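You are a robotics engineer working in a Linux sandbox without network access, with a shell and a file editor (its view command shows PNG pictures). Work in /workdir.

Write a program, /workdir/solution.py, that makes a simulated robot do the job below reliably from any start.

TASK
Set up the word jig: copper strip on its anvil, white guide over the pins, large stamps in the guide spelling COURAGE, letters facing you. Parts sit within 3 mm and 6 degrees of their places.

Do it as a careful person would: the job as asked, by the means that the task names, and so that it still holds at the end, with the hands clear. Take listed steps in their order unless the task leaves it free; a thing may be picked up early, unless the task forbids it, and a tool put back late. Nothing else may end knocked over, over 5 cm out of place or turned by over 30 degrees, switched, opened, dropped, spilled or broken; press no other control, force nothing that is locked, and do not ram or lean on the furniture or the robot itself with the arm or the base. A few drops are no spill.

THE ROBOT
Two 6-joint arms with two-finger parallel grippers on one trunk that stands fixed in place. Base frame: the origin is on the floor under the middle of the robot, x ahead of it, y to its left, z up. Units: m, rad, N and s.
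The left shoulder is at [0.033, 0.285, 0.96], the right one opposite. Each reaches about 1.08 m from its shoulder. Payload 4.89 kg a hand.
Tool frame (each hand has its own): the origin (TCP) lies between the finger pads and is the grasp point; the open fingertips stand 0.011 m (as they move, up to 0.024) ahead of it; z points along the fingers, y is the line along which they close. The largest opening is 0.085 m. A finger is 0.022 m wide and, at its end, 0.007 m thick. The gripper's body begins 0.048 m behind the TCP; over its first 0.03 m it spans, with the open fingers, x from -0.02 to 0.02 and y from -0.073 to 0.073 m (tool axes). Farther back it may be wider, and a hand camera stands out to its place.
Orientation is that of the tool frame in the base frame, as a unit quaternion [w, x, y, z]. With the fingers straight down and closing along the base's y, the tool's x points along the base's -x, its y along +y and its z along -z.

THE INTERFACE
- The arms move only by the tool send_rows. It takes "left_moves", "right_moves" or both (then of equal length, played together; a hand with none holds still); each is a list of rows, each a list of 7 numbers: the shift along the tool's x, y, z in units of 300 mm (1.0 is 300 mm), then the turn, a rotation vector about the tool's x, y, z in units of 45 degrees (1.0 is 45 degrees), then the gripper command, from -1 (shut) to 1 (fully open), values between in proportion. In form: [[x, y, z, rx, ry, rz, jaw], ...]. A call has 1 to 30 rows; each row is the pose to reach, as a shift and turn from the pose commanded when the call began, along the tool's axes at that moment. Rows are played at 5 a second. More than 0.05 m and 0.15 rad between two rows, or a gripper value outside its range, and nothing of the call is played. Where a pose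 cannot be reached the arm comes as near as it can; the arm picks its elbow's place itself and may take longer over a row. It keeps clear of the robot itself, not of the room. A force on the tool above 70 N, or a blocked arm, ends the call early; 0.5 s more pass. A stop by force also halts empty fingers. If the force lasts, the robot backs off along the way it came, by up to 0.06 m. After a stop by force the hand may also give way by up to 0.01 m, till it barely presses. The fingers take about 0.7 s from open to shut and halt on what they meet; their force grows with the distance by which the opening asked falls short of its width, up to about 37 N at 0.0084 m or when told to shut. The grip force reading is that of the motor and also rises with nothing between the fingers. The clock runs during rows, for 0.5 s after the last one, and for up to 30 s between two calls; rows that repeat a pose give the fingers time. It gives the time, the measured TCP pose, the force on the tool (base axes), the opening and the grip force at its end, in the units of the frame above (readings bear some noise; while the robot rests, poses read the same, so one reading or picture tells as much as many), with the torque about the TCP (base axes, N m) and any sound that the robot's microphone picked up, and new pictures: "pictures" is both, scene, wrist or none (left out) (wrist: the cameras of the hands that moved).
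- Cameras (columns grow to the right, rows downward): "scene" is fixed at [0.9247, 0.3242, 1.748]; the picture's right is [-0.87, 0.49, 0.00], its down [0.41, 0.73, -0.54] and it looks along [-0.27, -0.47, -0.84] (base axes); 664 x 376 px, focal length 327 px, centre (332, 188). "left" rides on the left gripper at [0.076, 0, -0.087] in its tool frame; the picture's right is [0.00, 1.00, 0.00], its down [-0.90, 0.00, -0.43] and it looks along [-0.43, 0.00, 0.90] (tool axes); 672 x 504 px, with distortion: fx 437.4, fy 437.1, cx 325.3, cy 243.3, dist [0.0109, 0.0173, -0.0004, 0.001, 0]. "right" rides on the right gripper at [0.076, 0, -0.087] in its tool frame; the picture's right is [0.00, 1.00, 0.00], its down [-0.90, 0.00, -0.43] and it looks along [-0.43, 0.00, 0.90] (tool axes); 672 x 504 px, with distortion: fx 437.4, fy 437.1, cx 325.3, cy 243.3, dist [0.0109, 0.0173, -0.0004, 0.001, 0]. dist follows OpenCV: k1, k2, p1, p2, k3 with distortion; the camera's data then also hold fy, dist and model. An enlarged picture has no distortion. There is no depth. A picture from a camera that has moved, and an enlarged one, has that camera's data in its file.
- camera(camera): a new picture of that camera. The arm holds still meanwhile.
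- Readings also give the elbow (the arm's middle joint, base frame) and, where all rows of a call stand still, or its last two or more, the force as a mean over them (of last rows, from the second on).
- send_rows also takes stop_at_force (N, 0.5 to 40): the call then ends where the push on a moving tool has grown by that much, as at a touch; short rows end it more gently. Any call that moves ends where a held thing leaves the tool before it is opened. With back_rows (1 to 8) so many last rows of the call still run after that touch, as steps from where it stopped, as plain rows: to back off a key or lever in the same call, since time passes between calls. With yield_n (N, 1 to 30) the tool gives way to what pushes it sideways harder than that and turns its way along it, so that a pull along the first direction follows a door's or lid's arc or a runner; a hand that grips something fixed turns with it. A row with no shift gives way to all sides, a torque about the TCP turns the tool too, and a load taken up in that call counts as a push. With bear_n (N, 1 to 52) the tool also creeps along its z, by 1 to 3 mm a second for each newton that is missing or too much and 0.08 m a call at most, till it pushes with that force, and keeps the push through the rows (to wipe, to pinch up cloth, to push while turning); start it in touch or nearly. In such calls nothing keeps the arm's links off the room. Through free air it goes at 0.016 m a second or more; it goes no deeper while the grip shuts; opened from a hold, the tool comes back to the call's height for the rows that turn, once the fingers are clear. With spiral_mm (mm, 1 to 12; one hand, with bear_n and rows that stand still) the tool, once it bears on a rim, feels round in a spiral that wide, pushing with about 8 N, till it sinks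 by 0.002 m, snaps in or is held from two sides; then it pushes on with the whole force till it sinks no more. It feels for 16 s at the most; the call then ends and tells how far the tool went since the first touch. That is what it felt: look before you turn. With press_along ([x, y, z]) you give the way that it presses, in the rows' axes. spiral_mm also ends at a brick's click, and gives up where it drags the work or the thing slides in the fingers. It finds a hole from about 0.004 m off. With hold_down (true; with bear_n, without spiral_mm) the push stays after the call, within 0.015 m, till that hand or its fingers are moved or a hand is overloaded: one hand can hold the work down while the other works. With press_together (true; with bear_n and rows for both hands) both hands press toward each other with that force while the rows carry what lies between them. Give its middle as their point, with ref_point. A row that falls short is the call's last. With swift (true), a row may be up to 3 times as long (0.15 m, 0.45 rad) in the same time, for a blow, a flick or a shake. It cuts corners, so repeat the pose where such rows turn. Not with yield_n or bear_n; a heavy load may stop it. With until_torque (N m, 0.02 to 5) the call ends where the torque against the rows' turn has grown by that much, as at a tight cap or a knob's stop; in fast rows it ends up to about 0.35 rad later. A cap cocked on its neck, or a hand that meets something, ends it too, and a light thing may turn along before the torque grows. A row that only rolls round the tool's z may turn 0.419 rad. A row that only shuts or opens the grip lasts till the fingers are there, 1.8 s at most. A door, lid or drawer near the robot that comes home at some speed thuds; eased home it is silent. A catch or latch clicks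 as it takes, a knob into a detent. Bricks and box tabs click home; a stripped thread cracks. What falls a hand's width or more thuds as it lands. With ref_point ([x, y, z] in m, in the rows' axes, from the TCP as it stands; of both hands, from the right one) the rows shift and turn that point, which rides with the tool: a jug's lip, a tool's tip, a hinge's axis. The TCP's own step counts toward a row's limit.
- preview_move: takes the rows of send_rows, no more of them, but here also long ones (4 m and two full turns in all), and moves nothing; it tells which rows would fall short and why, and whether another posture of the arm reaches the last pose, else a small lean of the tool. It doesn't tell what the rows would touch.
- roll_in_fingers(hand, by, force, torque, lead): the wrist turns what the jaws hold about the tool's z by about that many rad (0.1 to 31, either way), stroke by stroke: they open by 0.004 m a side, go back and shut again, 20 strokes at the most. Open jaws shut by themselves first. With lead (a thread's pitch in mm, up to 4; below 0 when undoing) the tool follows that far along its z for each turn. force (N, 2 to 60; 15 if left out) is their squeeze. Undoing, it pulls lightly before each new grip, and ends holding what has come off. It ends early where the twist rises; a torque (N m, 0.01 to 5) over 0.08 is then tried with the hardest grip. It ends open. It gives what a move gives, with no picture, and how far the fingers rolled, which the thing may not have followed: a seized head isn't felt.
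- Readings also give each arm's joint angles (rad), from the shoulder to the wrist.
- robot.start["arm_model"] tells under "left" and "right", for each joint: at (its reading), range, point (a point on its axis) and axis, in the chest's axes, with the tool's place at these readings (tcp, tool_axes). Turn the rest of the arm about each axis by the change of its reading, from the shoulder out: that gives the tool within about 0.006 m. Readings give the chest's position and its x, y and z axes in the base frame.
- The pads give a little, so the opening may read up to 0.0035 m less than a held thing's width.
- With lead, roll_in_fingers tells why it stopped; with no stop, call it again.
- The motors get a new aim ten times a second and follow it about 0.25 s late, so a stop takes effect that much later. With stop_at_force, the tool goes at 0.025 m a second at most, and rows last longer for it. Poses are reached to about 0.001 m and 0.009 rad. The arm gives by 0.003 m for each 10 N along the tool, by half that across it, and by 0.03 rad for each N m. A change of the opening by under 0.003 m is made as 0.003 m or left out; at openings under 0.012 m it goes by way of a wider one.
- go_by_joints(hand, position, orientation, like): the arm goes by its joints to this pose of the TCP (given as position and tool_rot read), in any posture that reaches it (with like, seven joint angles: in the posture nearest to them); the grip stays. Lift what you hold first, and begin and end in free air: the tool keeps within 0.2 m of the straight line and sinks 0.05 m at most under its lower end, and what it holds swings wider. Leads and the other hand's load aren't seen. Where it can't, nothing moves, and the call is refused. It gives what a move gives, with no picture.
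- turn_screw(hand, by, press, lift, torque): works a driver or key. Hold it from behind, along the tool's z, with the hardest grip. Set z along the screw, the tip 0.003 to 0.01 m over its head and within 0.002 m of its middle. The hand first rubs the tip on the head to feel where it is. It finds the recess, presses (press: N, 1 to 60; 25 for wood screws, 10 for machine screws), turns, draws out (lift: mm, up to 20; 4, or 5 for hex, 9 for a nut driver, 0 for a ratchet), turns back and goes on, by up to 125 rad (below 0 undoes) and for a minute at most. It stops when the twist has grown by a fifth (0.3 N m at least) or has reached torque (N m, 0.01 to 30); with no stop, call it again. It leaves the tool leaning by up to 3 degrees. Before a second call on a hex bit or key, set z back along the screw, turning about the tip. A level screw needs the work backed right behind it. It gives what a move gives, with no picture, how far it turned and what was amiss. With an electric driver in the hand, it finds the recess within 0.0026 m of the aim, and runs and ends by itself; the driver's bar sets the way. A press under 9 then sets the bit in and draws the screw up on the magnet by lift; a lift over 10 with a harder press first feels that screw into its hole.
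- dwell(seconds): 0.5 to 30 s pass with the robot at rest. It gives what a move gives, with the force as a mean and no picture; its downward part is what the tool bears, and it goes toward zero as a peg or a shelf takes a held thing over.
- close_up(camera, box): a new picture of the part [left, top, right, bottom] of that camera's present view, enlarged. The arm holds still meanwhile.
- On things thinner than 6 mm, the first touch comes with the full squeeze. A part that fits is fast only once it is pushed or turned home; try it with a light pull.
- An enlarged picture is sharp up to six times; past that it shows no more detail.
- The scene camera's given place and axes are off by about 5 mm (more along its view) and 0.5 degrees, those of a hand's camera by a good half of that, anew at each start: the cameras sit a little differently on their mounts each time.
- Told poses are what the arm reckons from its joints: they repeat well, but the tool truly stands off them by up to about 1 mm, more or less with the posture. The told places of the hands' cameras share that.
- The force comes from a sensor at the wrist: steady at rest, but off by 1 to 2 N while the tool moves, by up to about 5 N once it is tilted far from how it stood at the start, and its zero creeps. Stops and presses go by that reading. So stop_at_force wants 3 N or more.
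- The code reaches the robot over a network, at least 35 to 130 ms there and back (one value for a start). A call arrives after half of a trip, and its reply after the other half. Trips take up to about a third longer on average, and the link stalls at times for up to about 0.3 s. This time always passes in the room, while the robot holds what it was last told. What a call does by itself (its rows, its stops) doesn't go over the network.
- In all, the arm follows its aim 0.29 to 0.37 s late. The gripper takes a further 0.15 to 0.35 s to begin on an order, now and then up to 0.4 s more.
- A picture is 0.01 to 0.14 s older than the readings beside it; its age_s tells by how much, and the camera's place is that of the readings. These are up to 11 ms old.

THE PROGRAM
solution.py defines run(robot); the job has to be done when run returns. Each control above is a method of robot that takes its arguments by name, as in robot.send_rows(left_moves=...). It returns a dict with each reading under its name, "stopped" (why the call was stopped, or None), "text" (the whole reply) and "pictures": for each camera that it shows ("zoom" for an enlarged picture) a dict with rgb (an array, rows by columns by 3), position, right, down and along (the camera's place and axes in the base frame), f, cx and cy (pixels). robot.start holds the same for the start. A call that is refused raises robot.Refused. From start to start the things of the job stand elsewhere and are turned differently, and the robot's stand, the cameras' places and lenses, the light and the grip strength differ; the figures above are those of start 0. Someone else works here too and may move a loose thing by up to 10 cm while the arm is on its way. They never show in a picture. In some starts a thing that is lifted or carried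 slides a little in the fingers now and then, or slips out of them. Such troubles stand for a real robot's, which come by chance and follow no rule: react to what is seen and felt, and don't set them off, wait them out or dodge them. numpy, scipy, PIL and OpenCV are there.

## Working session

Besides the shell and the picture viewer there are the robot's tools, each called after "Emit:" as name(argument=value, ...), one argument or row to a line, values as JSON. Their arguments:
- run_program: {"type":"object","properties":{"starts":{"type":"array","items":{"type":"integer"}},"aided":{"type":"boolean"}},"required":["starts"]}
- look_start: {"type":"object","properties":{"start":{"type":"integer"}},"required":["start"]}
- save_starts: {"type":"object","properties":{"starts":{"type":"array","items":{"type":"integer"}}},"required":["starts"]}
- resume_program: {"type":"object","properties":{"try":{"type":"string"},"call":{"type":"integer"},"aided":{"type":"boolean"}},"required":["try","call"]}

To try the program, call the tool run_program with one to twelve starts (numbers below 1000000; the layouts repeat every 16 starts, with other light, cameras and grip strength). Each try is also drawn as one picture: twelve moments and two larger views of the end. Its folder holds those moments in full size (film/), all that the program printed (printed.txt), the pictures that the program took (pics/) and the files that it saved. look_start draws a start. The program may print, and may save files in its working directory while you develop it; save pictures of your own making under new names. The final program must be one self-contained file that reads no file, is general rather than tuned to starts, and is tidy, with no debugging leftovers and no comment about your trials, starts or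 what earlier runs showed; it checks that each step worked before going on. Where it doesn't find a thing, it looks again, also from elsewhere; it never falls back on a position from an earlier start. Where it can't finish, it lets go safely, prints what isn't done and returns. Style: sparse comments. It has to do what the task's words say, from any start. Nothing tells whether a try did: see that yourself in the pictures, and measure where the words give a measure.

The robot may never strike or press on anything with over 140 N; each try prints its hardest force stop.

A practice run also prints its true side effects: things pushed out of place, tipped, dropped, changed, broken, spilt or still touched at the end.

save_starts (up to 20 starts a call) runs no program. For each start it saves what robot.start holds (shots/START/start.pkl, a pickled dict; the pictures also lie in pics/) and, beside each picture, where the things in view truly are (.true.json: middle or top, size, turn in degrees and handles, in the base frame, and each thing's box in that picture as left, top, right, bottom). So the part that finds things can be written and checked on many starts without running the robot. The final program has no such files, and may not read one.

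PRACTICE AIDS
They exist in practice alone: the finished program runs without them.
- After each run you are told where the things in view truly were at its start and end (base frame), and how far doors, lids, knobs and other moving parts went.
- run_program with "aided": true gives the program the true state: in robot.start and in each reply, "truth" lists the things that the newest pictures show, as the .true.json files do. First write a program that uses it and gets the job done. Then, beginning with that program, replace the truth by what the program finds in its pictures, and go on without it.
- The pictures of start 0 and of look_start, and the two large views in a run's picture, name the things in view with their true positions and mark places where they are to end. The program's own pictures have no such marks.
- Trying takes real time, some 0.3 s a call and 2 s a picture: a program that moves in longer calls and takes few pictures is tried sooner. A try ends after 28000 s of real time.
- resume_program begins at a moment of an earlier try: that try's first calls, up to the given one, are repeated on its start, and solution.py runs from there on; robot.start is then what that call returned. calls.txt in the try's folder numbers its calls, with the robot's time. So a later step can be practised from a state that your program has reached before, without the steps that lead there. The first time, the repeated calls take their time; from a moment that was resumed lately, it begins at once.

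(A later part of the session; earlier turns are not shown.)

```bash
cd /workdir && cat src/b_vision.py
```

```text
# ---------------------------------------------------------------- seeing

EDGE_FLOOR = 0.012 ** 2
LEGIBLE = 0.78


def edge_field(rgb):
    """Relative contrast per pixel: two channels for twice its direction, one for its energy."""
    smooth = cv2.GaussianBlur(rgb, (0, 0), 0.9)
    scale = 1 / (8 * (cv2.GaussianBlur(rgb.mean(2), (0, 0), 4) + 40)[..., None])
    gx, gy = cv2.Sobel(smooth, -1, 1, 0) * scale, cv2.Sobel(smooth, -1, 0, 1) * scale
    a, b = (gx * gx - gy * gy).mean(2), (2 * gx * gy).mean(2)
    return np.dstack([a, b, np.hypot(a, b)])


class Frame:
    def __init__(self, T=np.eye(4)):
        self.T = T.copy()


class Body(Frame):
    """A thing whose pose is in the base frame or, while it is in a hand, in that hand's tool frame."""

    def __init__(self, shape, T=np.eye(4), in_hand=False):
        super().__init__(T)
        self.shape, self.in_hand, self.letter = shape, in_hand, None


class View(Frame):
    """A picture. T is the tool's true pose and mount.T the camera's true place on the tool."""

    def __init__(self, picture, T, mount, hand=None):
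        super().__init__(T)
        self.told, self.mount, self.hand = T, mount, hand
        self.f, self.centre = picture["f"], np.array([picture["cx"], picture["cy"]])
        self.rgb = np.asarray(picture["rgb"], np.float32)
        self.size = np.array(self.rgb.shape[1::-1])
        self.edges = np.dstack([edge_field(self.rgb), np.ones(self.rgb.shape[:2], np.float32)])
        self.edge_floor = max(EDGE_FLOOR, 6 * np.median(self.edges[..., 2]))

    def from_body(self, body):
        return inv(self.mount.T) @ (body.T if body.in_hand else inv(self.T) @ body.T)

    def project(self, points):
        return self.f * points[..., :2] / np.maximum(points[..., 2:], 1e-3) + self.centre

    def sample(self, image, pixels):
        pixels = np.asarray(pixels, np.float32)
        return cv2.remap(image, pixels.reshape(len(pixels), -1, 2), None, cv2.INTER_LINEAR)

    def without(self, bodies):
        """A copy in which the edges that these bodies account for don't count."""
        counts = np.ones(self.rgb.shape[:2], np.float32)
        for body in bodies:
            samples = self.visible_edges(body, bodies)
            if len(samples):
                along = samples[:, 1] * 0.7 * body.shape.spacing * MM
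                ends = apply(self.from_body(body), np.stack([samples[:, 0] - along, samples[:, 0] + along], 1))
                thickness = int(2.6 * MM * self.f / np.median(ends[..., 2])) + 1
                cv2.polylines(counts, np.int32(np.rint(self.project(ends))), False, 0, thickness)
        other = copy.copy(self)
        other.edges = np.dstack([self.edges[..., :3], counts])
        return other

    def shows(self, points, blockers):
        """Which points, given in the camera's frame, are in the picture with nothing in front."""
        pixels = self.project(points)
        seen = (points[:, 2] > 0.02) & (pixels > 3).all(1) & (pixels < self.size - 4).all(1)
        for body in blockers:
            T = inv(self.from_body(body))
            rays = (points @ T[:3, :3].T)[:, None] + 1e-12
            middle = (body.shape.boxes[:, 0] - T[:3, 3]) / rays
            reach = (body.shape.boxes[:, 1] - 0.4 * MM) / np.abs(rays)
            enter, leave = (middle - reach).max(2), (middle + reach).min(2)
            seen &= ~((0 < enter) & (enter < leave) & (enter < 1)).any(1)
        return seen

    def shows_roughly(self, grid, others, step):
        """The same for a grid of points, tried at every step-th one."""
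        sizes = grid.shape[:-1]
        coarse = grid[np.ix_(*(np.minimum(np.arange(0, n, step) + step // 2, n - 1) for n in sizes))]
        seen = self.shows(coarse.reshape(-1, 3), {self.hand, *others} - {None}).reshape(coarse.shape[:-1])
        return seen[np.ix_(*(np.arange(n) // step for n in sizes))]

    def visible_edges(self, body, others):
        T = self.from_body(body)
        samples = np.concatenate([body.shape.samples, LETTER_EDGES[body.letter]]) if body.letter else body.shape.samples
        eye = unit(inv(T)[:3, 3] - samples[:, 0])
        samples = samples[(samples[:, 2:] * eye[:, None]).sum(2).max(1) > 0.05]
        blockers = {body, *others, self.hand} - {None, body if len(body.shape.boxes) == 1 else None}
        return samples[self.shows(apply(T, samples[:, 0]), blockers)]

    def match_edges(self, T, samples, spread):
        """Per sample: the plane through the eye and its edge, the way to the picture's edge, and its weight."""
        points = apply(T, samples[:, 0])
        planes = unit(np.cross(points, samples[:, 1] @ T[:3, :3].T) + 1e-12)
        normals = unit(planes[:, :2])
        metres = points[:, 2] / self.f * np.linalg.norm(planes[:, :2], axis=1)
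        width = np.maximum(spread / metres, 0.8)
        reach = int(min(2.5 * np.median(width) + 2, 45))
        steps = np.arange(-reach, reach + 1)
        field = self.sample(self.edges, self.project(points)[:, None] + steps[:, None] * normals[:, None])
        nx, ny = normals.T[..., None]
        energy = np.maximum((field[..., 0] * (nx * nx - ny * ny) + field[..., 1] * 2 * nx * ny
                             - 0.7 * field[..., 2]) / 0.3, 0)
        slope = np.sqrt(energy)
        before, here, after = slope[:, :-2], slope[:, 1:-1], slope[:, 2:]
        peak = (here > before) & (here >= after)
        offset = steps[1:-1] + peak * (after - before) / (2 * np.maximum(2 * here - before - after, 1e-9))
        strength = peak * field[:, 1:-1, 3] * here ** 2 / (here ** 2 + self.edge_floor)
        odds = strength * np.exp(-0.5 * (offset / width[:, None]) ** 2)
        total = odds.sum(1) + 1e-9
        return planes, (odds * offset).sum(1) / total * metres, total / (total + 0.2), odds.max(1)


def looseness(mm, degrees):
    return np.r_[np.broadcast_to(mm, 3) * MM, np.broadcast_to(degrees, 3) * DEG] + 1e-7


def fit(views, bodies, free, others=(), spread=2 * MM, priors=None):
    """Moves the free frames ({frame: looseness}) till the bodies' edges lie on those of the pictures."""
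    priors = {**{frame: frame.T for frame in free}, **(priors or {})}
    column = {frame: slice(6 * i, 6 * i + 6) for i, frame in enumerate(free)}
    stiffness = np.concatenate(list(free.values())) ** -2.0
    for width in np.geomspace(spread, 0.35 * MM, 3):
        pairs = [(view, body, view.visible_edges(body, [*bodies, *others]))
                 for view in views for body in bodies]
        pairs += [(view, view.hand, view.visible_edges(view.hand, [*bodies, *others]))
                  for view in views if view.mount in free]
        for _ in range(4):
            H = np.diag(stiffness)
            g = stiffness * np.concatenate([twist(inv(frame.T) @ priors[frame]) for frame in free])
            for view, body, samples in pairs:
                if not len(samples):
                    continue
                T = view.from_body(body)
                planes, error, weight, _ = view.match_edges(T, samples, width)
                points = apply(T, samples[:, 0])
                chain = [(body, inv(T), 1), (view.mount, np.eye(4), -1)]
                chain += [] if body.in_hand else [(view, view.mount.T, -1)]
                J = np.zeros((len(samples), len(g)))
                for frame, into, sign in chain:
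                    if frame in free:
                        normal = planes @ into[:3, :3].T
                        J[:, column[frame]] = sign * np.c_[normal, np.cross(apply(into, points), normal)]
                weight = weight / (0.8 * MM) ** 2
                H += J.T @ (J * weight[:, None])
                g += J.T @ (error * weight)
            step = np.linalg.solve(H, g)
            for frame in free:
                frame.T = frame.T @ untwist(1.3 * step[column[frame]])


def support(views, body, others=(), spread=0.5 * MM):
    """The share of the body's visible edges that the pictures bear out."""
    found = [np.zeros(10)]
    for view in views:
        samples = view.visible_edges(body, others)
        if len(samples):
            found.append(view.match_edges(view.from_body(body), samples, spread)[3])
    return np.concatenate(found).mean()


def search_flat(views, shape, rest, height, middle, span, cell, others=(), odds=lambda points: 1):
    """Likely poses of a thing that lies like `rest` with its top at `height`, best first."""
    half = np.abs(rest[:3, :3]) @ shape.half
    xs, ys = (np.arange(-s - half.max(), s + half.max(), cell) + m for m, s in zip(middle, span))
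    grid = np.dstack([*np.meshgrid(xs, ys), np.full((len(ys), len(xs)), height)])
    maps = np.zeros((len(ys), len(xs), 4), np.float32)
    for view in views:
        points = apply(inv(view.T @ view.mount.T), grid)
        seen = view.shows_roughly(points, others, 4)
        rgb = view.sample(view.rgb, view.project(points))
        edges = edge_field(rgb)
        edges = edges[..., :2] / (edges[..., 2:] + 4 * EDGE_FLOOR)
        maps += np.dstack([edges, shape.colour(*np.moveaxis(rgb + 10, 2, 0)), seen]) * seen[..., None]
    seen = np.minimum(maps[..., 3], 1)
    a, b, colour = (cv2.GaussianBlur(maps[..., i] / np.maximum(maps[..., 3], 1), (0, 0), 0.8) for i in range(3))

    reach = int(np.hypot(*half[:2]) / cell) + 8
    plane = np.dstack(np.meshgrid(*[np.arange(-reach, reach + 1) * cell] * 2))
    top = shape.samples @ rest[:3, :3].T
    top = top[(top[:, 2:, 2].max(1) > 0.9) & (np.abs(top[:, 0, 2] - half[2]) < 3 * MM)]
    best, best_yaw = np.zeros(seen.shape), np.zeros(seen.shape)
    for yaw in np.arange(-90, 90, 3) * DEG:
        spin = turn(Z * yaw)[:2, :2]
        outside = (np.abs(plane @ spin) - half[:2]).max(2)
        means = []
        for area in (outside < 0, (outside > cell) & (outside < 6 * cell)):
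            kernel = np.float32(area / area.sum())
            means.append(correlate(colour, kernel) / np.maximum(correlate(seen, kernel), 0.01))
        contrast = np.clip((means[0] - means[1]) / (means[0] + means[1] + 1e-6) / 0.3, -1, 1)
        columns, rows = np.round(top[:, 0, :2] @ spin.T / cell).astype(int).T + reach
        angle = 2 * (np.arctan2(top[:, 1, 1], top[:, 1, 0]) + yaw)
        lines = 0
        for field, part in ((a, np.cos(angle)), (b, np.sin(angle))):
            kernel = np.zeros(outside.shape, np.float32)
            np.add.at(kernel, (rows, columns), -part / len(top))
            lines = lines + correlate(field, kernel)
        score = np.maximum(lines, 0) * (0.5 + contrast)
        best, best_yaw = np.maximum(best, score), np.where(score > best, yaw, best_yaw)
    return [(score, shift(*grid[i] - Z * half[2]) @ turn(Z * best_yaw[i]) @ rest)
            for score, i in peaks(best * odds(grid), grid, half.max() / 2, 3)]


def search_tilted(views, shape, floor, middle, span, others, odds):
    """Likely poses of a long thing that may point any way, best first."""
    length, width = 2 * np.sort(shape.half)[:0:-1]
    cell = width / 3
    axes = [np.arange(m - s, m + s, cell) for m, s in zip(middle, span)] + [np.arange(floor, floor + 0.1, cell)]
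    grid = np.stack(np.meshgrid(*axes, indexing="ij"), -1)
    sums = np.zeros((*grid.shape[:3], 3), np.float32)
    for view in views:
        eye = view.T @ view.mount.T
        ridges = ridge_map(view, width * view.f * -eye[2, 2] / (eye[2, 3] - floor - 0.015))
        points = apply(inv(eye), grid)
        ridges = view.sample(ridges, view.project(points)).reshape(grid.shape[:3])
        sums += ridges[..., None] ** (0, 1, 2) * view.shows_roughly(points, others, 2)[..., None]
    count, total, squares = np.moveaxis(sums, 3, 0)
    volume = np.sqrt(np.maximum(total ** 2 - squares, 0) / (count * (count - 1) + 1))  # pairs of views must agree
    room = grid[..., 2] - floor
    for body in others:
        local = apply(inv(body.T), grid)
        for centre, half in body.shape.boxes:
            room = np.minimum(room, (np.abs(local - centre) - half).max(3))
    volume[room < shape.half.min() - 3 * MM] = 0

    probes = np.r_[np.linspace(-0.42, 0.42, 9), -0.68, 0.68] * length / cell
    reach = int(probes.max()) + 1
    padded, resting = np.pad(volume, reach), np.pad(room < width / 2 + 1.5 * cell, reach)
    aims = [turn(Z * yaw * DEG) @ turn(X * pitch * DEG) for pitch in (0, 10, 20, 32, 45, 58, 72, 89)
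            for yaw in np.arange(0, 360 if pitch else 180, 8 / np.cos(pitch * DEG))]
    best, best_aim = np.zeros_like(volume), np.zeros(volume.shape, int)
    for index, aim in enumerate(aims):
        starts = np.round(probes[:, None] * aim[:3, 1]).astype(int) + reach
        *along, before, after = [tuple(slice(a, a + n) for a, n in zip(start, volume.shape)) for start in starts]
        score = sum(padded[at] for at in along) / len(along) - 0.2 * (padded[before] + padded[after])
        score *= resting[along[0]] | resting[along[4]]
        best_aim[score > best] = index
        best = np.maximum(best, score)
    return [(score, shift(*grid[i]) @ aims[best_aim[i]] @ shape.lying)
            for score, i in peaks(best * odds(grid), grid, length / 4, 10)]


def ridge_map(view, width):
    """How much each pixel looks like the middle between two sharp edges that many pixels apart."""
    a, b, energy, counts = np.moveaxis(view.edges, 2, 0)
    heading, slope = np.arctan2(b, a) / 2, np.sqrt(energy)
    pixels, normals = np.dstack(np.meshgrid(*map(np.arange, view.size))), np.dstack([np.cos(heading), np.sin(heading)])
    beside = {step: view.sample(slope, pixels + step * normals) for step in (-3, -1, 1, 3)}
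    sharpness = np.maximum(slope - (beside[-3] + beside[3]) / 2, 0) ** 2
    lines = (slope >= beside[-1]) * (slope > beside[1]) * counts * sharpness / (sharpness + view.edge_floor)
    plane = np.dstack(np.meshgrid(*[np.arange(-int(1.4 * width), int(1.4 * width) + 1)] * 2)) / width
    ridges = np.zeros_like(lines)
    for angle in np.arange(0, 180, 15) * DEG:
        across, along = np.moveaxis(plane @ turn(Z * angle)[:2, :2], 2, 0)
        parallel = np.float32(lines * np.clip((np.cos(2 * (heading - angle)) - 0.7) / 0.2, 0, 1))
        for apart in (0.55, 0.8):
            flanks = [correlate(parallel, np.float32((np.abs(across - offset) < 0.25) & (np.abs(along) < 0.8)))
                      for offset in (-apart, apart)]
            ridges = np.maximum(ridges, np.clip(np.minimum(*flanks) / (1.6 * width), 0, 1))
    return ridges


def correlate(image, kernel):
    return cv2.filter2D(image, -1, kernel, borderType=cv2.BORDER_CONSTANT)


def peaks(scores, grid, apart, count):
    for _ in range(count):
        i = np.unravel_index(scores.argmax(), scores.shape)
        yield scores[i], i
        scores = np.where(np.linalg.norm(grid - grid[i], axis=-1) < apart, 0, scores)


def best_fit(views, body, guesses, loose, others, spread=3 * MM, prior=None):
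    """Fits the body from several first guesses, leaves it at the best fit and tells its support."""
    results = []
    for guess in guesses:
        body.T = guess
        fit(views, [body], {body: loose}, others, spread, None if prior is None else {body: prior})
        doubt = 0 if prior is None else 0.015 * np.linalg.norm(twist(inv(prior) @ body.T) / loose)
        results.append((support(views, body, others) - doubt, body.T))
    score, body.T = max(results, key=lambda result: result[0])
    return score


def locate(views, body, others, loose):
    """Fits a long thing whose roll, ends and place along its length are all uncertain."""
    axis = np.eye(3)[body.shape.half.argmax()]
    best_fit(views, body, [body.T @ turn(axis * roll * DEG) for roll in body.shape.rolls], loose, others)
    ends = [np.eye(4), turn(X * np.pi)] if body.shape is STAMP else [np.eye(4)]
    slid = [body.T @ shift(*axis * along * MM) @ end for along in np.arange(-38, 39, 2) for end in ends]
    obstacles = Obstacles(others)
    slid.sort(key=lambda T: (obstacles.gaps(body.shape, T).min() < -5 * MM)
              - support(views, Body(body.shape, T), others, 1.2 * MM))
    return best_fit(views, body, slid[:3], loose, others, 2 * MM)


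TYPEFACE = """
.....+++++..... ............... ..++.......++.. ..++++++++..... ......+++...... ............... ..+++++++++++..
...+########... ....+#####+.... .+##+.....+##+. .##########+... .....+####..... ....++####+.... .+###########..
..+##########.. ...#########... .+##+.....+##+. .###########+.. .....#####..... ...#########... .+##########+..
..###+...+###+. ..####+.+####.. .+##+.....+##+. .###+....+###.. .....#####+.... ..+###+++####.. .+###..........
.+###......##+. .+###.....###+. .+##+.....+##+. .###+.....###.. ....+##+###.... ..###.....+##.. .+###..........
.###+.......... .+##......+##+. .+##+.....+##+. .###+.....###.. ....###.+##.... .+##+.......... .+###..........
.###........... .###.......###. .+##+.....+##+. .+##+....+###.. ...+##+.+##+... .+##........... .+##########+..
.###........... .###.......###. .+##+.....+##+. .###########... ...+##...###... .###....#####+. .+##########+..
.###........... .###.......###. .+##+.....+##+. .+#########.... ...###+++###... .+##....######. .+###+++++++...
.###+.......... .+##+.....+##+. .+##+.....+##+. .+##+..+###.... ..+#########+.. .+##+.....+##+. .+###..........
.+###......##+. .+###.....###+. .+###.....###+. .+##+...+##+... ..###########.. ..###......###. .+###..........
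..###+....###+. ..####+.+###+.. ..###+...+###.. .+##+....###+.. ..###.....###.. ..+###++++###+. .+###..........
..+##########.. ...#########... ..+#########+.. .+##+....+###.. .+##+.....+##+. ...#########+.. .+###########+.
...+########... ....+#####+.... ...+#######+... .+##+.....###+. .###.......###. ....+#####+.... .+###########+.
.....+++++..... ............... .....++++...... ..++.......++.. ..+........+++. ............... ..+++++++++++..
""".split()


def glyph(letter):
    rows = TYPEFACE[WORD.index(letter)::len(WORD)]
    cells = np.pad(np.float32([[".+#".index(cell) for cell in row] for row in rows]), 1)
    return cv2.GaussianBlur(cv2.resize(cells, None, fx=2, fy=2), (0, 0), 0.8)


def letter_edges(letter):
    """The outline of a letter on a stamp's head, and the ends of the pale label on its front."""
    shape = Shape(letter, 1.5)
    for z in (20, 32):
        shape.edge((-5, -4.3, z), (-5, 4.3, z), -X)
    drawn = np.uint8(cv2.resize(glyph(letter), None, fx=5, fy=5) > 1)
    for contour in cv2.findContours(drawn, cv2.RETR_LIST, cv2.CHAIN_APPROX_NONE)[0]:
        columns, rows = ((len(drawn) - 1) / 2 - contour[::26, 0].T) / 20
        shape.outline(np.c_[rows, columns, np.full(len(rows), 37.5)])
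    return shape.samples


GLYPHS = {(letter, k): np.rot90(glyph(letter), k).copy()
          for letter in WORD for k in range(2 if letter == "O" else 4)}
LETTER_EDGES = {letter: letter_edges(letter) for letter in WORD}


def patch(view, body, others, middle, right, down, count):
    """Brightness of a square on a body's face and its size in pixels, or None if it isn't in plain view."""
    steps = (np.arange(count) - (count - 1) / 2) * 0.25 * MM
    T = view.from_body(body)
    points = apply(T, middle * MM + steps[None, :, None] * right + steps[:, None, None] * down)
    facing = unit(points.mean((0, 1))) @ T[:3, :3] @ np.cross(right, down)
    inner = points[count // 5:-count // 5:3, count // 5:-count // 5:3].reshape(-1, 3)
    if facing < 0.25 or view.shows(inner, {view.hand, *others} - {None, body}).mean() < 0.8:
        return None
    return view.sample(view.rgb, view.project(points)).mean(2), facing * np.ptp(steps) * view.f / T[2, 3]


def read_stamp(views, stamp, others):
    """Names the stamp and turns its frame to its letter; False if its head shows none of the word's."""
    tops = [patch(view, stamp, others, 37.5 * Z, -Y, -X, 44) for view in views]
    tops = [(image, pixels) for image, pixels in filter(None, tops) if pixels > 14]
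    if not tops:
        return False
    images, pixels = zip(*tops)
    match = {key: np.average([cv2.matchTemplate(image, drawn, cv2.TM_CCOEFF_NORMED).max() for image in images],
                             weights=np.square(pixels))
             for key, drawn in GLYPHS.items()}
    letter, k = max(match, key=match.get)
    if match[letter, k] < LEGIBLE:
        return False
    if letter == "O":
        k = max(range(4), key=lambda j: label_votes(views, stamp, others, j) + (j == 0) + match["O", j % 2])
    stamp.letter, stamp.T = letter, stamp.T @ QUARTERS[k]
    return True


def label_votes(views, stamp, others, k):
    """Evidence for the pale label, which marks the letter's front, on the stamp's k-th side."""
    out, across = -QUARTERS[k][:3, 0], -QUARTERS[k][:3, 1]
    votes = 0
    for view in views:
        label, shaft = (patch(view, stamp, others, 5 * out + z * Z, across, -Z, 28) for z in (26, 12))
        if label and shaft:
            votes += label[1] * (1 if np.percentile(label[0], 70) > 1.8 * np.percentile(shaft[0], 70) else -1)
    return votes
```

```bash
cd /workdir && cat src/c_motion.py
```

```text
# ---------------------------------------------------------------- moving

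WIDE_OPEN = 0.085
DOWN = turn(Y * np.pi)
AXIS_TURNS = [pose(rotation=R) for R in Rotation.create_group("O").as_matrix()]
PAD = np.array([(x, 0, -z) for x in range(-10, 11, 2) for z in np.arange(0.5, 30)]) * MM

EYE = np.array([76, 0, -87]) * MM

# In the part's frame: the tool's pose before (T) and after (holding) the squeeze, and its way in (approach).
Grip = namedtuple("Grip", "cost T holding width opening approach touch")


def grips(part):
    """Ways to take a part as it lies, the soundest first."""
    upright = np.argsort([-(part.T @ N)[2, 2] for N in AXIS_TURNS])[:4]
    return sorted((grip for i in upright for grip in grips_from(part.shape, i)), key=lambda grip: grip.cost)


@functools.cache
def grips_from(shape, side):
    """Grips from above once the shape is turned by AXIS_TURNS[side], with the part's length in the camera's view."""
    N, found = AXIS_TURNS[side], []
    half = np.abs(N[:3, :3].T) @ shape.half
    width, height = round(2 * half[0], 4), round(2 * half[2], 4)
    depths = [depth for depth in np.array([2, 4.5, 7, 9, 13, 18]) * MM
              if min(7 * MM, height) <= depth + 1e-6 and depth <= height + 5.5 * MM and width < WIDE_OPEN - 9 * MM]
    leans = np.array([0, 10, -10, 20, -20, 30, -30, 38, -38, 45, -45, 55, -55]) * DEG
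    offsets = np.linspace(-1, 1, 9) * (0.6 * half[1] + 6 * MM)
    rolls = (0, 15, -15) if width == height else (0,)  # a square bar rolls flat against the pads
    for lean, depth, offset in itertools.product(leans, depths, offsets):
        tip = shift(0, offset, half[2] - depth + 11 * MM * abs(np.sin(lean))) @ turn(-X * lean) @ QUARTERS[3] @ DOWN
        pad = apply(tip, PAD)[:, 1:]
        contact = pad[(np.abs(pad) < half[1:]).all(1)]
        holding = N @ tip @ shift(z=-fingertip(width))
        if len(contact) < 15 or abs(unit(apply(holding, EYE))[shape.half.argmax()]) > 0.92:
            continue
        cost = 50 / len(contact) + 5 * MM / depth + (contact[:, 0].mean() / 0.025) ** 2
        for roll, (room, extra) in itertools.product(rolls, ((18 * MM, 0), (9 * MM, 0.6))):
            rolled = turn(N[:3, 1] * roll * DEG) @ shift(*N[:3, 2] * 1.5 * MM * bool(roll))
            found.append(Grip(cost + extra + 2 * bool(roll), rolled @ holding, holding, width,
                              min(width + room, WIDE_OPEN), (rolled @ N)[:3, 2] * (depth + 12 * MM), depth == height))
    return found


def camera_pose(picture):
    axes = np.transpose([picture[name] for name in ("right", "down", "along")])
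    return pose(picture["position"], Rotation.from_matrix(axes).as_matrix())


class Arm:
    def __init__(self, robot, side):
        self.robot, self.side, self.sign = robot, side, 1 if side == "left" else -1
        self.held, self.asked, self.error = None, WIDE_OPEN, np.eye(4)
        self.parking = shift(0.45, 0.5 * self.sign, 1.1) @ DOWN
        self.note(robot.start)
        self.told_mount = inv(self.told) @ camera_pose(robot.start["pictures"][side])
        self.mount = Frame(self.told_mount)

        model = robot.start["arm_model"][side]
        chest = pose(robot.start["chest position"], np.transpose(robot.start["chest axes"]))
        self.home, self.limits, points, axes = (np.delete(model[key], 2, 0) for key in ("at", "range", "point", "axis"))
        self.points, self.axes = apply(chest, points), unit(axes @ chest[:3, :3].T)
        self.home_tool = chest @ pose(model["tcp"], np.transpose(model["tool_axes"]))

    @property
    def T(self):
        return self.told @ self.error

    def note(self, reply):
        w, *xyz = reply[self.side + "_tool_rot"]
        self.told = pose(reply[self.side + "_position"], Rotation.from_quat([*xyz, w]).as_matrix())
        self.opening = round(reply[self.side + "_gripper_width"], 4)

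    def forward(self, angles):
        T, points, axes = np.eye(4), [], []
        for point, axis, angle in zip(self.points, self.axes, angles - self.home):
            points.append(apply(T, point))
            axes.append(T[:3, :3] @ axis)
            T = T @ shift(*point) @ turn(axis * angle) @ shift(*-point)
        T = T @ self.home_tool
        return T, np.c_[np.cross(axes, T[:3, 3] - points), axes].T

    def angles_for(self, target):
        """Joint angles for a tool pose, or None if the arm can't take it with ease."""
        angles = self.home.copy()
        for _ in range(40):
            T, J = self.forward(angles)
            miss = np.r_[target[:3, 3] - T[:3, 3], twist(target @ inv(T))[3:]]
            if np.abs(miss).max() < 1e-3:
                angles[5] = (angles[5] + np.pi) % (2 * np.pi) - np.pi
                inside = (angles > self.limits[:, 0] + 0.12) & (angles < self.limits[:, 1] - 0.12)
                return angles if inside.all() and angles[2] > 0.3 and np.sin(angles[4]) > 0.4 else None
            step = np.linalg.solve(J.T @ J + 1e-5 * np.eye(6), J.T @ miss)
            angles += step * min(1, 0.4 / np.abs(step).max())
            angles[2] = max(angles[2], 0.05)
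        return None

    def strain(self, T):
        """A cost for working at this pose and a little above it, infinite if the arm can't."""
        tilt = np.arccos(np.clip(-T[2, 2], -1, 1))
        angles = self.angles_for(shift(z=0.05) @ T) if tilt < 62 * DEG else None
        if angles is None:
            return np.inf
        return 0.6 * tilt ** 2 + 2 * max(0.8 - angles[2], 0) + 0.03 * angles[5] ** 2 + max(-self.sign * T[1, 3], 0)

    def line(self, A, B, step):
        """Poses from A to B; a big turn goes the way that the wrist's range allows."""
        turning = twist(inv(A) @ B)
        if np.linalg.norm(turning[3:]) > 0.1:
            a, b = self.angles_for(A), self.angles_for(B)
            if a is not None and b is not None and abs(a[5] - b[5]) > 2:
                middle = pose((A[:3, 3] + B[:3, 3]) / 2, self.forward((a + b) / 2)[0][:3, :3])
                return self.line(A, middle, step) + self.line(middle, B, step)
        count = int(max(np.linalg.norm(turning[:3]) / step, np.linalg.norm(turning[3:]) / min(5 * step, 0.12))) + 1
        return [A @ untwist(turning * (i + 1) / count) for i in range(count)]

    def play(self, poses, **options):
        """Plays the poses for as long as the arm keeps up; False if something stopped it."""
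        for first in range(0, len(poses), 20):
            steps = [twist(inv(self.T) @ T) for T in poses[first:first + 20]]
            rows = [[*map(float, step / np.repeat([0.3, np.pi / 4], 3)), 2 * self.asked / WIDE_OPEN - 1]
                    for step in steps]
            reply = self.robot.send_rows(**{self.side + "_moves": rows}, **options)
            self.note(reply)
            if self.held and self.opening < 5 * MM:
                lost, self.held = self.held, None
                raise Trouble(f"the {lost.shape.name} slipped out of the fingers")
            if reply["stopped"] or not self.is_at(poses[first + len(rows) - 1], 8 * MM):
                return not reply["stopped"]
        return True

    def is_at(self, target, distance=0.5 * MM):
        away, angle = gap(self.T, target)
        return away < distance and angle < 10 * distance

    def move(self, target, step=0.035):
        for tolerance in (0.5 * MM, 3 * MM, 5 * MM, 5 * MM):
            if self.is_at(target, tolerance):
                return
            if not self.play(self.line(self.T, target, step) + [target]):
                break
        raise Trouble(f"the {self.side} arm didn't get where it was sent")

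    def feel(self, target, force):
        """Goes slowly toward the target; False if something pushed back before it got there."""
        return self.is_at(target) or self.play(self.line(self.T, target, 4 * MM) + [target], stop_at_force=force)

    def set_opening(self, opening):
        if opening != self.asked:
            self.asked = opening
            self.play([self.T] * 4)

    def view(self, box=(0, 0, 672, 504)):
        picture = self.robot.close_up(camera=self.side, box=[float(edge) for edge in box])["pictures"]["zoom"]
        hand = Body(hand_shape(self.opening), in_hand=True)
        return View(picture, camera_pose(picture) @ inv(self.told_mount), self.mount, hand)

    def calibrate(self, views):
        """Finds the camera's true place on the hand from where it shows the fingers."""
        results = []
        for corner in CORNERS:
            self.mount.T = self.told_mount @ shift(*corner * 5 * MM)
            fit(views, [], {self.mount: looseness(6, 0.3)}, spread=3 * MM, priors={self.mount: self.told_mount})
            results.append((sum(support([view], view.hand) for view in views), self.mount.T))
        self.mount.T = max(results, key=lambda result: result[0])[1]
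```

```bash
cd /workdir && cat src/d_job.py
```

```text
# ---------------------------------------------------------------- the job

LANE = 50 * MM  # parts travel this far beside the jig's centre line
HANDY = 5  # a plan that costs less than this has room to spare
SINKS = {STRIP: 3 * MM, GUIDE: 18 * MM, STAMP: 13 * MM}  # this near to its seat, a part is guided home


def corners(shape, T):
    return apply(T, CORNERS * shape.half)


def offset(part, seat):
    """How far the part's worst corner is from where the seat has it."""
    turns = QUARTERS[:1] if part.shape is STAMP else QUARTERS[::2]
    return min(np.linalg.norm(corners(part.shape, part.T) - corners(part.shape, seat @ Q), axis=1).max() for Q in turns)


class Job:
    def __init__(self, robot):
        self.robot = robot
        self.arms = [Arm(robot, side) for side in ("right", "left")]
        self.table = Body(TABLE, shift(0.75, 0, TABLE_HEIGHT + BOARD.half[2]))
        self.board, self.jig = Body(BOARD), Body(JIG)
        self.fixed, self.parts = [], []
        self.setbacks = 0
        self.chance = np.random.default_rng(0)

    # ------------------------------------------------------------ what is known

    def known(self, without=None):
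        return [body for body in self.fixed + self.parts if body is not without and not body.in_hand]

    def obstacles(self, without=None):
        return Obstacles([self.table, *self.known(without)])

    def part(self, shape, letter=None):
        return next((part for part in self.parts if part.shape is shape and part.letter == letter), None)

    def seat(self, shape):
        return self.jig.T @ (STRIP_SEAT if shape is STRIP else GUIDE_SEAT)

    def seated(self, shape):
        return self.part(shape) is not None and offset(self.part(shape), self.seat(shape)) < 2.7 * MM

    def word_seats(self):
        guide = self.seat(GUIDE)
        guide[:2, 3] = self.part(GUIDE).T[:2, 3]
        return [guide @ seat for seat in STAMP_SEATS]

    def own_seat(self, letter):
        return self.word_seats()[WORD.index(letter)]

    def rack_seats(self):
        return [self.board.T @ seat for seat in RACK_SEATS]

    def stamp_in(self, seat):
        return next((part for part in self.known() if part.shape is STAMP and gap(part.T, seat)[0] < 7 * MM
                     and part.T[2, 2] > 0.98), None)

    def rows(self):
        return [self.rack_seats()[:4], self.rack_seats()[4:]] + ([self.word_seats()] if self.seated(GUIDE) else [])

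    def settle(self, stamp, tolerance):
        """A hole tells the place of a stamp that stands in it better than a picture does."""
        for seat, Q in itertools.product(itertools.chain(*self.rows()), QUARTERS):
            distance, angle = gap(stamp.T, seat @ Q)
            if distance < tolerance and angle < 9 * DEG:
                stamp.T = seat @ Q

    def fallen_stamps(self):
        standing = [self.stamp_in(seat) for seat in itertools.chain(*self.rows())]
        return [part for part in self.parts if part.shape is STAMP and part not in standing]

    def lacks(self, shape):
        if shape is not STAMP:
            return self.part(shape) is None
        unread = [stamp for stamp in self.fallen_stamps() if stamp.letter is None]
        return sum(self.part(STAMP, letter) is None for letter in WORD) > len(unread)

    def undone(self):
        left = [f"the {shape.name}" for shape in (STRIP, GUIDE) if not self.seated(shape)]
        for letter in WORD:
            stamp = self.part(STAMP, letter)
            if not (stamp and self.seated(GUIDE) and offset(stamp, self.own_seat(letter)) < 3 * MM):
                left.append(letter)
        return left

    # ------------------------------------------------------------ getting about

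    def route(self, arm, start, target, margin, lowest=0.0):
        """Both ends of a move, raised just enough for the way between them to be clear."""
        obstacles = self.obstacles()
        moving = [Body(hand_shape(max(arm.opening, arm.asked)))] + ([arm.held] if arm.held else [])
        for level in np.arange(max(min(start[2, 3], target[2, 3]), lowest), 1.3, 4 * MM):
            ends = [shift(z=max(level - T[2, 3], 0)) @ T for T in (start, target)]
            way = itertools.chain(ends, arm.line(*ends, 8 * MM))
            if all(obstacles.gaps(body.shape, T @ body.T).min() > margin for T in way for body in moving):
                return ends
        raise Trouble("there is no clear way")

    def travel(self, arm, target, opening):
        """Moves an empty hand, over everything, with the other arm out of the way."""
        for other in self.arms:
            if other is not arm and not other.is_at(other.parking, 0.01):
                self.park(other)
        self.fly(arm, target, opening)

    def park(self, arm):
        self.fly(arm, arm.parking, WIDE_OPEN)

    def fly(self, arm, target, opening):
        lowest = self.table.T[2, 3] + 0.13 if gap(arm.T, target)[0] > 0.03 else 0
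        arm.move(shift(z=max(lowest - arm.T[2, 3], 0)) @ arm.T, 0.015)
        arm.asked = opening
        start, end = self.route(arm, arm.T, target, 15 * MM, lowest)
        arm.move(start)
        arm.move(end)
        arm.move(target, 0.015)
        if abs(arm.opening - opening) > 3 * MM:
            arm.play([arm.T] * 4)

    def carry(self, arm, goal):
        """Brings the held part to a clear height above that pose."""
        start, end = self.route(arm, arm.T, goal @ inv(arm.held.T), 7 * MM)
        if not arm.feel(start, 25):
            raise Trouble(f"the {arm.held.shape.name} doesn't come free")
        arm.move(end, 0.02)

    # ------------------------------------------------------------ looking

    def look(self, arm, zoom_on=None):
        """A picture whose pose is corrected by the fixed things in it."""
        view = arm.view()
        if self.fixed:
            marks = self.fixed + ([self.part(GUIDE)] if self.seated(GUIDE) else [])
            fit([view], marks, {view: looseness(0.8, 0.1)}, self.parts, 1.5 * MM)
            arm.error = inv(view.told) @ view.T
        if zoom_on is None:
            return view
        pixels = view.project(apply(inv(view.T @ view.mount.T), zoom_on))
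        middle, half = (pixels.min(0) + pixels.max(0)) / 2, np.ptp(pixels, axis=0) / 2 + 20
        half = np.clip(max(half / (4, 3)), 20, 84) * np.array([4, 3])
        middle = np.clip(middle, half, (672, 504) - half)
        close = arm.view([*middle - half, *middle + half])
        close.T = view.T
        return close

    def arm_for(self, point):
        return self.arms[int(point[1] > 0.02)]

    def look_at(self, arm, point, yaw, distance, tilt=0, zoom_on=None):
        outward = unit((point - arm.points[0]) * (1, 1, 0))
        aimed = turn(Z * yaw * DEG) @ turn(-Y * tilt * DEG) @ DOWN
        for lean, extra in itertools.product((0, 12, 24, 36), (0, 0.05)):
            T = (shift(*point) @ turn(np.cross(outward, Z) * lean * DEG) @ aimed
                 @ shift(*-apply(arm.mount.T, Z * (distance + extra))))
            if np.isfinite(arm.strain(T)) and self.obstacles().gaps(hand_shape(WIDE_OPEN), T).min() > 0.02:
                self.travel(arm, T, WIDE_OPEN)
                return [self.look(arm, zoom_on)]
        return []

    def look_over(self, arm, point, yaws=(0, 85)):
        change = self.chance.uniform(-30, 30) if self.setbacks > 1 else 0
        return [view for yaw in yaws for view in self.look_at(arm, point, change - arm.sign * yaw, 0.33)]

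    def look_closely(self, arm, part):
        """Enlarged pictures of a part; of a stamp, two from either end."""
        ends = (np.arctan2(part.T[1, 2], part.T[0, 2]) / DEG + np.array([30, 150, 210, 330]) + 180) % 360 - 180
        aims = [(yaw, 12) for yaw in sorted(ends)] if part.shape is STAMP else [(25 * arm.sign, 0), (-75 * arm.sign, 0)]
        return [view for yaw, tilt in aims
                for view in self.look_at(arm, part.T[:3, 3], yaw, 0.24, tilt, corners(part.shape, part.T))]

    def find_bench(self):
        """Finds the board and the jig and calibrates the hands' cameras; returns the pictures."""
        for arm in self.arms:
            self.park(arm)
        picture = self.robot.camera(camera="scene")["pictures"]["scene"]
        views = [View(picture, camera_pose(picture), Frame())]
        for yaws in ((0, 85), (-25, 55), (30, 110)):
            top = self.table.T[2, 3] + BOARD.half[2]
            rough = search_flat(views, BOARD, np.eye(4), top, (0.75, 0), (0.3, 0.45), 4 * MM)[0][1]
            views = []
            for arm in self.arms:
                own = self.look_over(arm, apply(rough, np.array([-0.01, 0.13 * arm.sign, 0])), yaws)
                arm.calibrate(own)
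                views += own
            if self.fit_bench(views, rough):
                self.table.T = shift(*self.board.T[:3, 3])
                self.fixed = [self.board, self.jig]
                return views
        raise Trouble("the jig can't be found")

    def fit_bench(self, views, rough):
        board, jig = self.board, self.jig
        T = search_flat(views, BOARD, np.eye(4), rough[2, 3] + BOARD.half[2], rough[:2, 3], (0.1, 0.1), 4 * MM)[0][1]
        guesses = [T @ Q @ shift(z=z * MM) for Q in QUARTERS[::2] for z in (-8, 0, 8)]
        best_fit(views, board, guesses, looseness(5, (0, 0, 2)), [], 4 * MM)
        rise = BOARD.half[2] + JIG.half[2]
        top = board.T[2, 3] + rise + JIG.half[2]
        T = search_flat(views, JIG, np.eye(4), top, board.T[:2, 3], (0.1, 0.2), 2 * MM)[0][1]
        best_fit(views, jig, [T], looseness((3, 3, 0), (0, 0, 2)), [board])
        free = {board: looseness(2, (0, 0, 1)), jig: looseness((2, 2, 0), (0, 0, 1))}
        free |= {view: looseness(0.6, 0.1) for view in views} | {arm.mount: looseness(0.5, 0.2) for arm in self.arms}
        for _ in range(2):
            fit(views, [board, jig], free, priors={view: view.told for view in views})
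            jig.T[2, 3] = board.T[2, 3] + rise
        return support(views, board, [jig]) > 0.45 and support(views, jig, [board]) > 0.4

    def confirm(self, views, part):
        """Refits a part; if the pictures show that it is gone, it is forgotten."""
        others = [body for body in self.fixed + self.parts if body is not part]
        if sum(len(view.visible_edges(part, others)) for view in views) < 50:
            return True
        before, old = part.T, support(views, part, others)
        guesses = [before @ shift(*unit(part.shape.half) * step * MM) for step in (0, -3, 3, -7, 7)]
        score = best_fit(views, part, guesses, looseness(2, 2), others, 2 * MM, before)
        if score < old + 0.03:
            part.T = before
        if score < 0.42:
            self.parts.remove(part)
        elif part.shape is STAMP:
            read_stamp(views, part, others)
            self.settle(part, 4.5 * MM)
        return part in self.parts

    def inspect(self, seats):
        """Reads which stamps stand in a row of holes."""
        points = np.concatenate([corners(STAMP, seat) for seat in seats])
        middle = points.mean(0) + Z * 0.02
        views = [view for yaw in (-35, 35)
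                 for view in self.look_at(self.arm_for(middle), middle, yaw, 0.22, 18, points)]
        if not views:
            return
        before = [self.stamp_in(seat) for seat in seats]
        stamps = [stamp or Body(STAMP, seat) for stamp, seat in zip(before, seats)]
        self.parts = [part for part in self.parts if part not in before]
        others = self.known() + [stamp for stamp in before if stamp]
        for stamp in stamps:
            stamp.letter = None
            guesses = [stamp.T @ shift(z=z * MM) for z in (0, 4, 9)]
            score = best_fit(views, stamp, guesses, looseness((1, 1, 2), 2), others, 1.5 * MM, stamp.T)
            read_stamp(views, stamp, others)
            self.settle(stamp, 2.5 * MM)
            if score > (0.35 if stamp.letter else 0.55):
                self.parts.append(stamp)

    def find(self, shape, views, middle, span):
        """Searches the pictures for a loose part and takes a closer look at what they offer."""
        return any(self.examine(part) for score, part in self.candidates(shape, views, middle, span)[:3] if score > 0.12)

    def odds(self, points):
        """Loose parts are more likely to be on the board than beside it."""
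        beyond = (np.abs(apply(inv(self.board.T), points)) - BOARD.half)[..., :2].max(-1)
        return np.interp(beyond, (0, 0.03), (1, 0.45))

    @staticmethod
    def for_finding(shape, views, others):
        return views if shape is STRIP else [view.without(others) for view in views]

    def candidates(self, shape, views, middle, span):
        others, floor = self.known(), self.table.T[2, 3] - BOARD.half[2]
        views = self.for_finding(shape, views, others)
        offers = search_tilted(views, shape, floor, middle, span, others, self.odds)
        for base in (9 * MM, 21 * MM) if shape.colour else ():
            top = floor + base + 2 * shape.half.min()
            offers += search_flat(views, shape, shape.lying, top, middle, span, 2 * MM, others, self.odds)
        ranked = []
        for score, T in offers:
            part = Body(shape, T)
            score = np.clip(score, 0, 0.6) ** 0.5 * locate(views, part, others, looseness(5, 10))
            if self.obstacles().gaps(shape, part.T).min() > -5 * MM:
                ranked.append((score, part))
        distinct = []
        for score, part in sorted(ranked, key=lambda offer: -offer[0]):
            if all(gap(part.T, other.T)[0] > 0.02 for _, other in distinct):
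                distinct.append((score, part))
        return distinct

    def examine(self, part):
        """Looks closely where a part seems to be, and keeps it if it is there."""
        others = self.known()
        self.parts.append(part)
        views = self.look_closely(self.arm_for(part.T[:3, 3]), part)
        score = locate(self.for_finding(part.shape, views, others), part, others, looseness(3, 8))
        if part.shape is STAMP and not read_stamp(views, part, others):
            first = part.T
            best_fit(views, part, [first @ turn(X * np.pi)], looseness(2, 3), others)
            if not read_stamp(views, part, others):
                part.T = first
        if score < (0.6 if part.shape is STAMP else 0.55) and not part.letter or self.obstacles(part).gaps(part.shape, part.T).min() < -3 * MM:
            self.parts.remove(part)
        return part in self.parts

    def take_stock(self, views, middle, span):
        """Brings what is known about the parts in this area up to date."""
        for part in [part for part in self.parts if part.shape is not STAMP] + self.fallen_stamps():
            self.confirm(views, part)
        for shape in (GUIDE, STRIP):
            if self.lacks(shape):
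                self.find(shape, views, middle, span)
        for seats in self.rows():
            if any((np.abs(seat[:2, 3] - middle) < span).all() for seat in seats):
                self.inspect(seats)
        while self.lacks(STAMP) and self.find(STAMP, views, middle, span):
            pass

    def look_round(self, point):
        """Looks about this point and, while a part is missing, over the whole bench."""
        point = np.array([*point[:2], self.board.T[2, 3]])
        self.take_stock(self.look_over(self.arm_for(point), point, (-80, 0, 80, 160)), point[:2], (0.13, 0.13))
        for ahead, yaws in ((0.0, (-60, 20, 100, 170)), (0.06, (-110, -20, 60, 140))):
            if any(map(self.lacks, (STRIP, GUIDE, STAMP))):
                views = [view for arm in self.arms for view in
                         self.look_over(arm, apply(self.board.T, np.array([ahead, 0.16 * arm.sign, 0])), yaws)]
                self.take_stock(views, self.board.T[:2, 3], (0.22, 0.36))

    # ------------------------------------------------------------ handling

    def plan(self, part, goals, limit=np.inf):
        """The arm, grip and goal, of (cost, pose) pairs, that suit best; None if all cost more than the limit."""
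        around, including = self.obstacles(part), self.obstacles()
        strains, best, choice = {}, limit, None

        def strain(arm, T):
            key = arm.side, np.rint(T[:3] * (20, 20, 20, 25)).astype(int).tobytes()
            if key not in strains:
                strains[key] = arm.strain(T) + self.setbacks * self.chance.random() / 2
            return strains[key]

        for grip in grips(part):
            if grip.cost > best:
                break
            T = part.T @ grip.T
            ways = [(grip.cost + cost + strain(arm, T) + strain(arm, goal @ grip.holding), arm, goal)
                    for arm in self.arms if grip.cost + strain(arm, T) < best for cost, goal in goals]
            ways = sorted((way for way in ways if way[0] < best), key=lambda way: way[0])
            if not ways:
                continue
            taking = (including.crowding(grip.opening, T) + around.crowding(grip.width, T)
                      + including.crowding(grip.opening, part.T @ shift(*grip.approach / 2) @ grip.T))
            for cost, arm, goal in ways:
                if cost + taking < best:
                    cost += taking + sum(around.crowding(grip.width + room, goal @ grip.holding)
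                                         for room in (0, 9 * MM))
                    if cost < best:
                        best, choice = cost, (arm, grip, goal)
        self.last_cost = best
        return choice

    def pick(self, arm, part, grip):
        """False if a last look shows the part in a place that wants a new plan."""
        name, before = part.shape.name, part.T
        self.travel(arm, part.T @ shift(*grip.approach) @ grip.T, grip.opening)
        if not self.confirm([self.look(arm)], part):
            raise Trouble(f"the {name} is no longer where it was")
        distance, angle = gap(before, part.T)
        if distance > 3 * MM or angle > 5 * DEG:
            return False
        arm.move(part.T @ shift(*grip.approach) @ grip.T)
        arm.feel(part.T @ shift(*-unit(grip.approach) * 2 * MM * grip.touch) @ grip.T, 4 if grip.touch else 8)
        if not arm.is_at(part.T @ grip.T, 3 * MM):
            raise Trouble(f"something is in the way of the fingers at the {name}")
        slack = (inv(arm.T) @ part.T @ grip.T)[:3, 3]
        arm.set_opening(0)
        if not -3.6 * MM < arm.opening - grip.width < 2 * MM:
            raise Trouble(f"the fingers didn't close on the {name}")
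        part.T, part.in_hand, arm.held = shift(slack[0], 0, slack[2]) @ inv(grip.holding), True, part
        return True

    def refit_held(self, arm):
        """Measures how the part sits in the fingers, where it may have slid or turned."""
        part, view = arm.held, self.look(arm)
        clamped = np.abs(part.T[1, :3]).round()
        pad = shift(z=fingertip(arm.opening) - 6 * MM)
        guesses = [shift(x * MM, 0, z * MM) @ pad @ turn(Y * angle * DEG) @ inv(pad) @ part.T
                   for x, z in ((0, 0), (0, 6), (0, -6), (7, 0), (-7, 0)) for angle in (0, -8, 8, -18, 18)]
        if part.shape is GUIDE:
            guesses += [part.T @ shift(y=y * MM) for y in (-18, 18)]
        before, loose = part.T, looseness(3 - 2.6 * clamped, 0.5 + 3.5 * clamped)
        if best_fit([view], part, guesses, loose, self.known(), 2 * MM, before) < 0.35:
            part.T = before
        return view

    def in_lane(self, T, lane):
        return shift(*self.jig.T[:3, 0] * (lane - (inv(self.jig.T) @ T)[0, 3])) @ T

    def place(self, arm, goal):
        part = arm.held
        here = arm.T @ part.T
        side = 1 if (inv(self.jig.T) @ here)[0, 3] > 0.015 else -1
        lane = next((x for x in (side * LANE, 0, -LANE) if all(
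            np.isfinite(arm.strain(self.in_lane(T, x) @ inv(part.T))) for T in (here, goal))), -LANE)
        if gap(self.in_lane(here, lane), self.in_lane(goal, lane))[0] > 0.07:
            self.carry(arm, self.in_lane(here, lane))
        for nudge in np.array([0, 0, 2.5, -2.5, 5, -5]) * MM:
            tool = goal @ inv(part.T)
            self.carry(arm, self.in_lane(self.route(arm, tool, tool, 7 * MM)[0] @ part.T, lane))
            view = self.refit_held(arm)
            if part.shape is GUIDE and gap(goal, self.seat(GUIDE))[0] < MM:
                if not (self.confirm([view], self.part(STRIP)) and self.seated(STRIP)):
                    raise Trouble("the strip has left the anvil")
            if not self.can_place(arm, goal):
                raise Trouble(f"the {part.shape.name} has slid too far in the fingers")
            target = shift(*nudge * unit(np.cross(tool[:3, 1], Z))) @ goal
            self.carry(arm, target)
            arm.feel(shift(z=-3 * MM) @ target @ inv(part.T), 8)
            if (arm.T @ part.T - goal)[2, 3] < SINKS[part.shape]:
                self.let_go(arm)
                part.T = goal
                return
        raise Trouble(f"the {part.shape.name} doesn't go into its place")

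    def can_place(self, arm, goal):
        tool = shift(z=SINKS[arm.held.shape] / 2) @ goal @ inv(arm.held.T)
        return np.isfinite(arm.strain(tool) + self.obstacles().crowding(arm.opening + 3 * MM, tool))

    def let_go(self, arm):
        part, arm.held = arm.held, None
        if part:
            part.T, part.in_hand = arm.T @ part.T, False
        if arm.asked == 0:
            arm.set_opening(max(arm.opening, 5 * MM) + 9 * MM)
        arm.feel(shift(z=0.032) @ arm.T, 20)

    def transfer(self, part, goals, limit=np.inf):
        """Moves a part to one of the goals and looks at it there; False if there is no way to."""
        choice = self.plan(part, goals, limit)
        if choice is None:
            return False
        arm, grip, goal = choice
        if self.pick(arm, part, grip):
            self.place(arm, goal)
            if not self.confirm(self.look_closely(arm, part) if part.shape is STRIP else [self.look(arm)], part):
                raise Trouble(f"the {part.shape.name} isn't where it was put")
        return True

    def free_holes(self, near):
        seats = [seat for seat in self.rack_seats() if not self.stamp_in(seat)]
        return sorted(seats, key=lambda seat: gap(seat, near)[0])

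    def free_spots(self, shape, near):
        """Poses in which a part may lie flat on the board with room around it, nearest first."""
        height = BOARD.half[2] + np.abs(shape.lying[2, :3]) @ shape.half
        spots = [self.board.T @ shift(x * MM, y * MM, height) @ turn(Z * yaw * DEG) @ shape.lying
                 for x in (-45, 10, 55) for y in range(-200, 201, 50) for yaw in range(0, 360, 90)]
        obstacles = Obstacles([body for body in self.known() if gap(body.T, near)[0] > 0])
        roomy = [T for T in spots if obstacles.gaps(shape, T)[1:].min() > 14 * MM
                 and (np.abs(corners(shape, inv(self.board.T) @ T)[:, :2]) < BOARD.half[:2]).all()]
        return sorted(roomy, key=lambda T: gap(T, near)[0])

    def stand_up(self, stamp):
        """Stands a stamp in a rack or in its own hole, by way of a handier place on the board if that is safer."""
        upright = [seat @ Q for seat in self.free_holes(stamp.T)[:3] for Q in QUARTERS]
        goals = [(gap(T, stamp.T)[0] + (0.2 * gap(T, self.jig.T)[1] if stamp.letter else 0), T) for T in upright]
        if stamp not in self.fallen_stamps():
            goals = [(cost, T) for cost, T in goals if gap(T, stamp.T)[1] > 1 or gap(T, self.jig.T)[1] < 1]
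        elif stamp.letter and self.seated(GUIDE) and not self.stamp_in(self.own_seat(stamp.letter)):
            goals.append((-0.7, self.own_seat(stamp.letter)))
        if not (self.transfer(stamp, goals, HANDY + 0.5 * (1 + self.setbacks))
                or self.transfer(stamp, self.handy_spots(stamp, upright)) or self.transfer(stamp, goals)):
            raise Trouble("there is no way to take a stamp")
        for seats in self.rows():
            if stamp in map(self.stamp_in, seats):
                self.inspect(seats)

    def handy_spots(self, stamp, holes):
        """Goals on the board from which the stamp is easily stood in one of these holes."""
        here, handy = stamp.T, []
        for stamp.T in self.free_spots(STAMP, here):
            if len(handy) < 4 and abs(stamp.T[0, 2]) < 0.5 and self.plan(stamp, [(0, T) for T in holes], HANDY):
                handy.append(stamp.T)
        stamp.T = here
        return [(0, T @ Q) for T in handy for Q in QUARTERS]

    def put_on_jig(self, shape):
        if not self.transfer(self.part(shape), [(0, self.seat(shape) @ Q) for Q in QUARTERS[::2]]):
            raise Trouble(f"there is no way to take the {shape.name}")

    def guide_is_in_the_way(self):
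        guide, strip = self.part(GUIDE), self.part(STRIP)
        places = [self.seat(STRIP)] + ([strip.T] if strip else [])
        return guide and any(Obstacles([guide]).gaps(STRIP, shift(z=z) @ T).min() < 3 * MM
                             for T in places for z in (0, 0.02, 0.04))

    def step(self):
        if not self.seated(STRIP) and self.guide_is_in_the_way():
            guide = self.part(GUIDE)
            if not self.transfer(guide, [(0, T) for T in self.free_spots(GUIDE, guide.T)[:4]]):
                raise Trouble("the guide can't be moved off the strip")
            return
        for shape in (STRIP, GUIDE):
            if self.lacks(shape):
                raise Trouble(f"the {shape.name} isn't in sight")
            if not self.seated(shape):
                return self.put_on_jig(shape)
        letter = self.undone()[0]
        stamp, seat = self.part(STAMP, letter), self.own_seat(letter)
        strays = self.fallen_stamps() + [other for other in [self.stamp_in(seat)] if other not in (None, stamp)]
        if strays:
            self.stand_up(strays[0])
        elif stamp is None:
            raise Trouble(f"the stamp {letter} isn't in sight")
        elif not self.transfer(stamp, [(0, seat)]):
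            self.stand_up(stamp)

    def empty_hands(self):
        """Sets down what a hand still holds, opens the fingers and draws back."""
        for arm in self.arms:
            if arm.held:
                here = arm.T @ arm.held.T
                holes = [seat @ Q for seat in self.free_holes(here) for Q in QUARTERS] if arm.held.shape is STAMP else []
                goals = sorted(holes, key=lambda T: round(gap(T, here)[1])) + self.free_spots(arm.held.shape, here)
                goal = next((T for T in goals if self.can_place(arm, T)), None)
                with contextlib.suppress(Trouble):
                    if goal is not None:
                        self.place(arm, goal)
            with contextlib.suppress(Trouble):
                if arm.held:
                    arm.feel(shift(z=self.table.T[2, 3] - arm.T[2, 3]) @ arm.T, 5)
            if arm.asked == 0:
                self.let_go(arm)
        self.parts = [part for part in self.parts if not part.in_hand]

    def work(self):
        site = None
        for _ in range(45):
            try:
                if not self.fixed:
                    self.take_stock(self.find_bench(), self.board.T[:2, 3], (0.22, 0.36))
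                elif site is not None:
                    self.look_round(site)
                site, left = None, len(self.undone())
                self.step()
                if len(self.undone()) < left:
                    self.setbacks = 0
                if not self.undone():
                    self.inspect(self.word_seats())
                    if not self.undone():
                        return
            except Trouble as trouble:
                print(f"Setback: {trouble}.")
                self.setbacks += 1
                site = min((arm.T[:3, 3] for arm in self.arms), key=lambda p: np.linalg.norm(p - self.jig.T[:3, 3]))
                self.empty_hands()
                if self.setbacks > 7:
                    return


def run(robot):
    job = Job(robot)
    try:
        job.work()
    except (Trouble, robot.Refused) as trouble:
        print(f"Stopped: {trouble}.")
        job.empty_hands()
    for arm in job.arms:
        with contextlib.suppress(Trouble):
            job.park(arm)
    left = job.undone()
    print(f"Not in place: {', '.join(left)}." if left else f"The jig is set up for {WORD}.")
```

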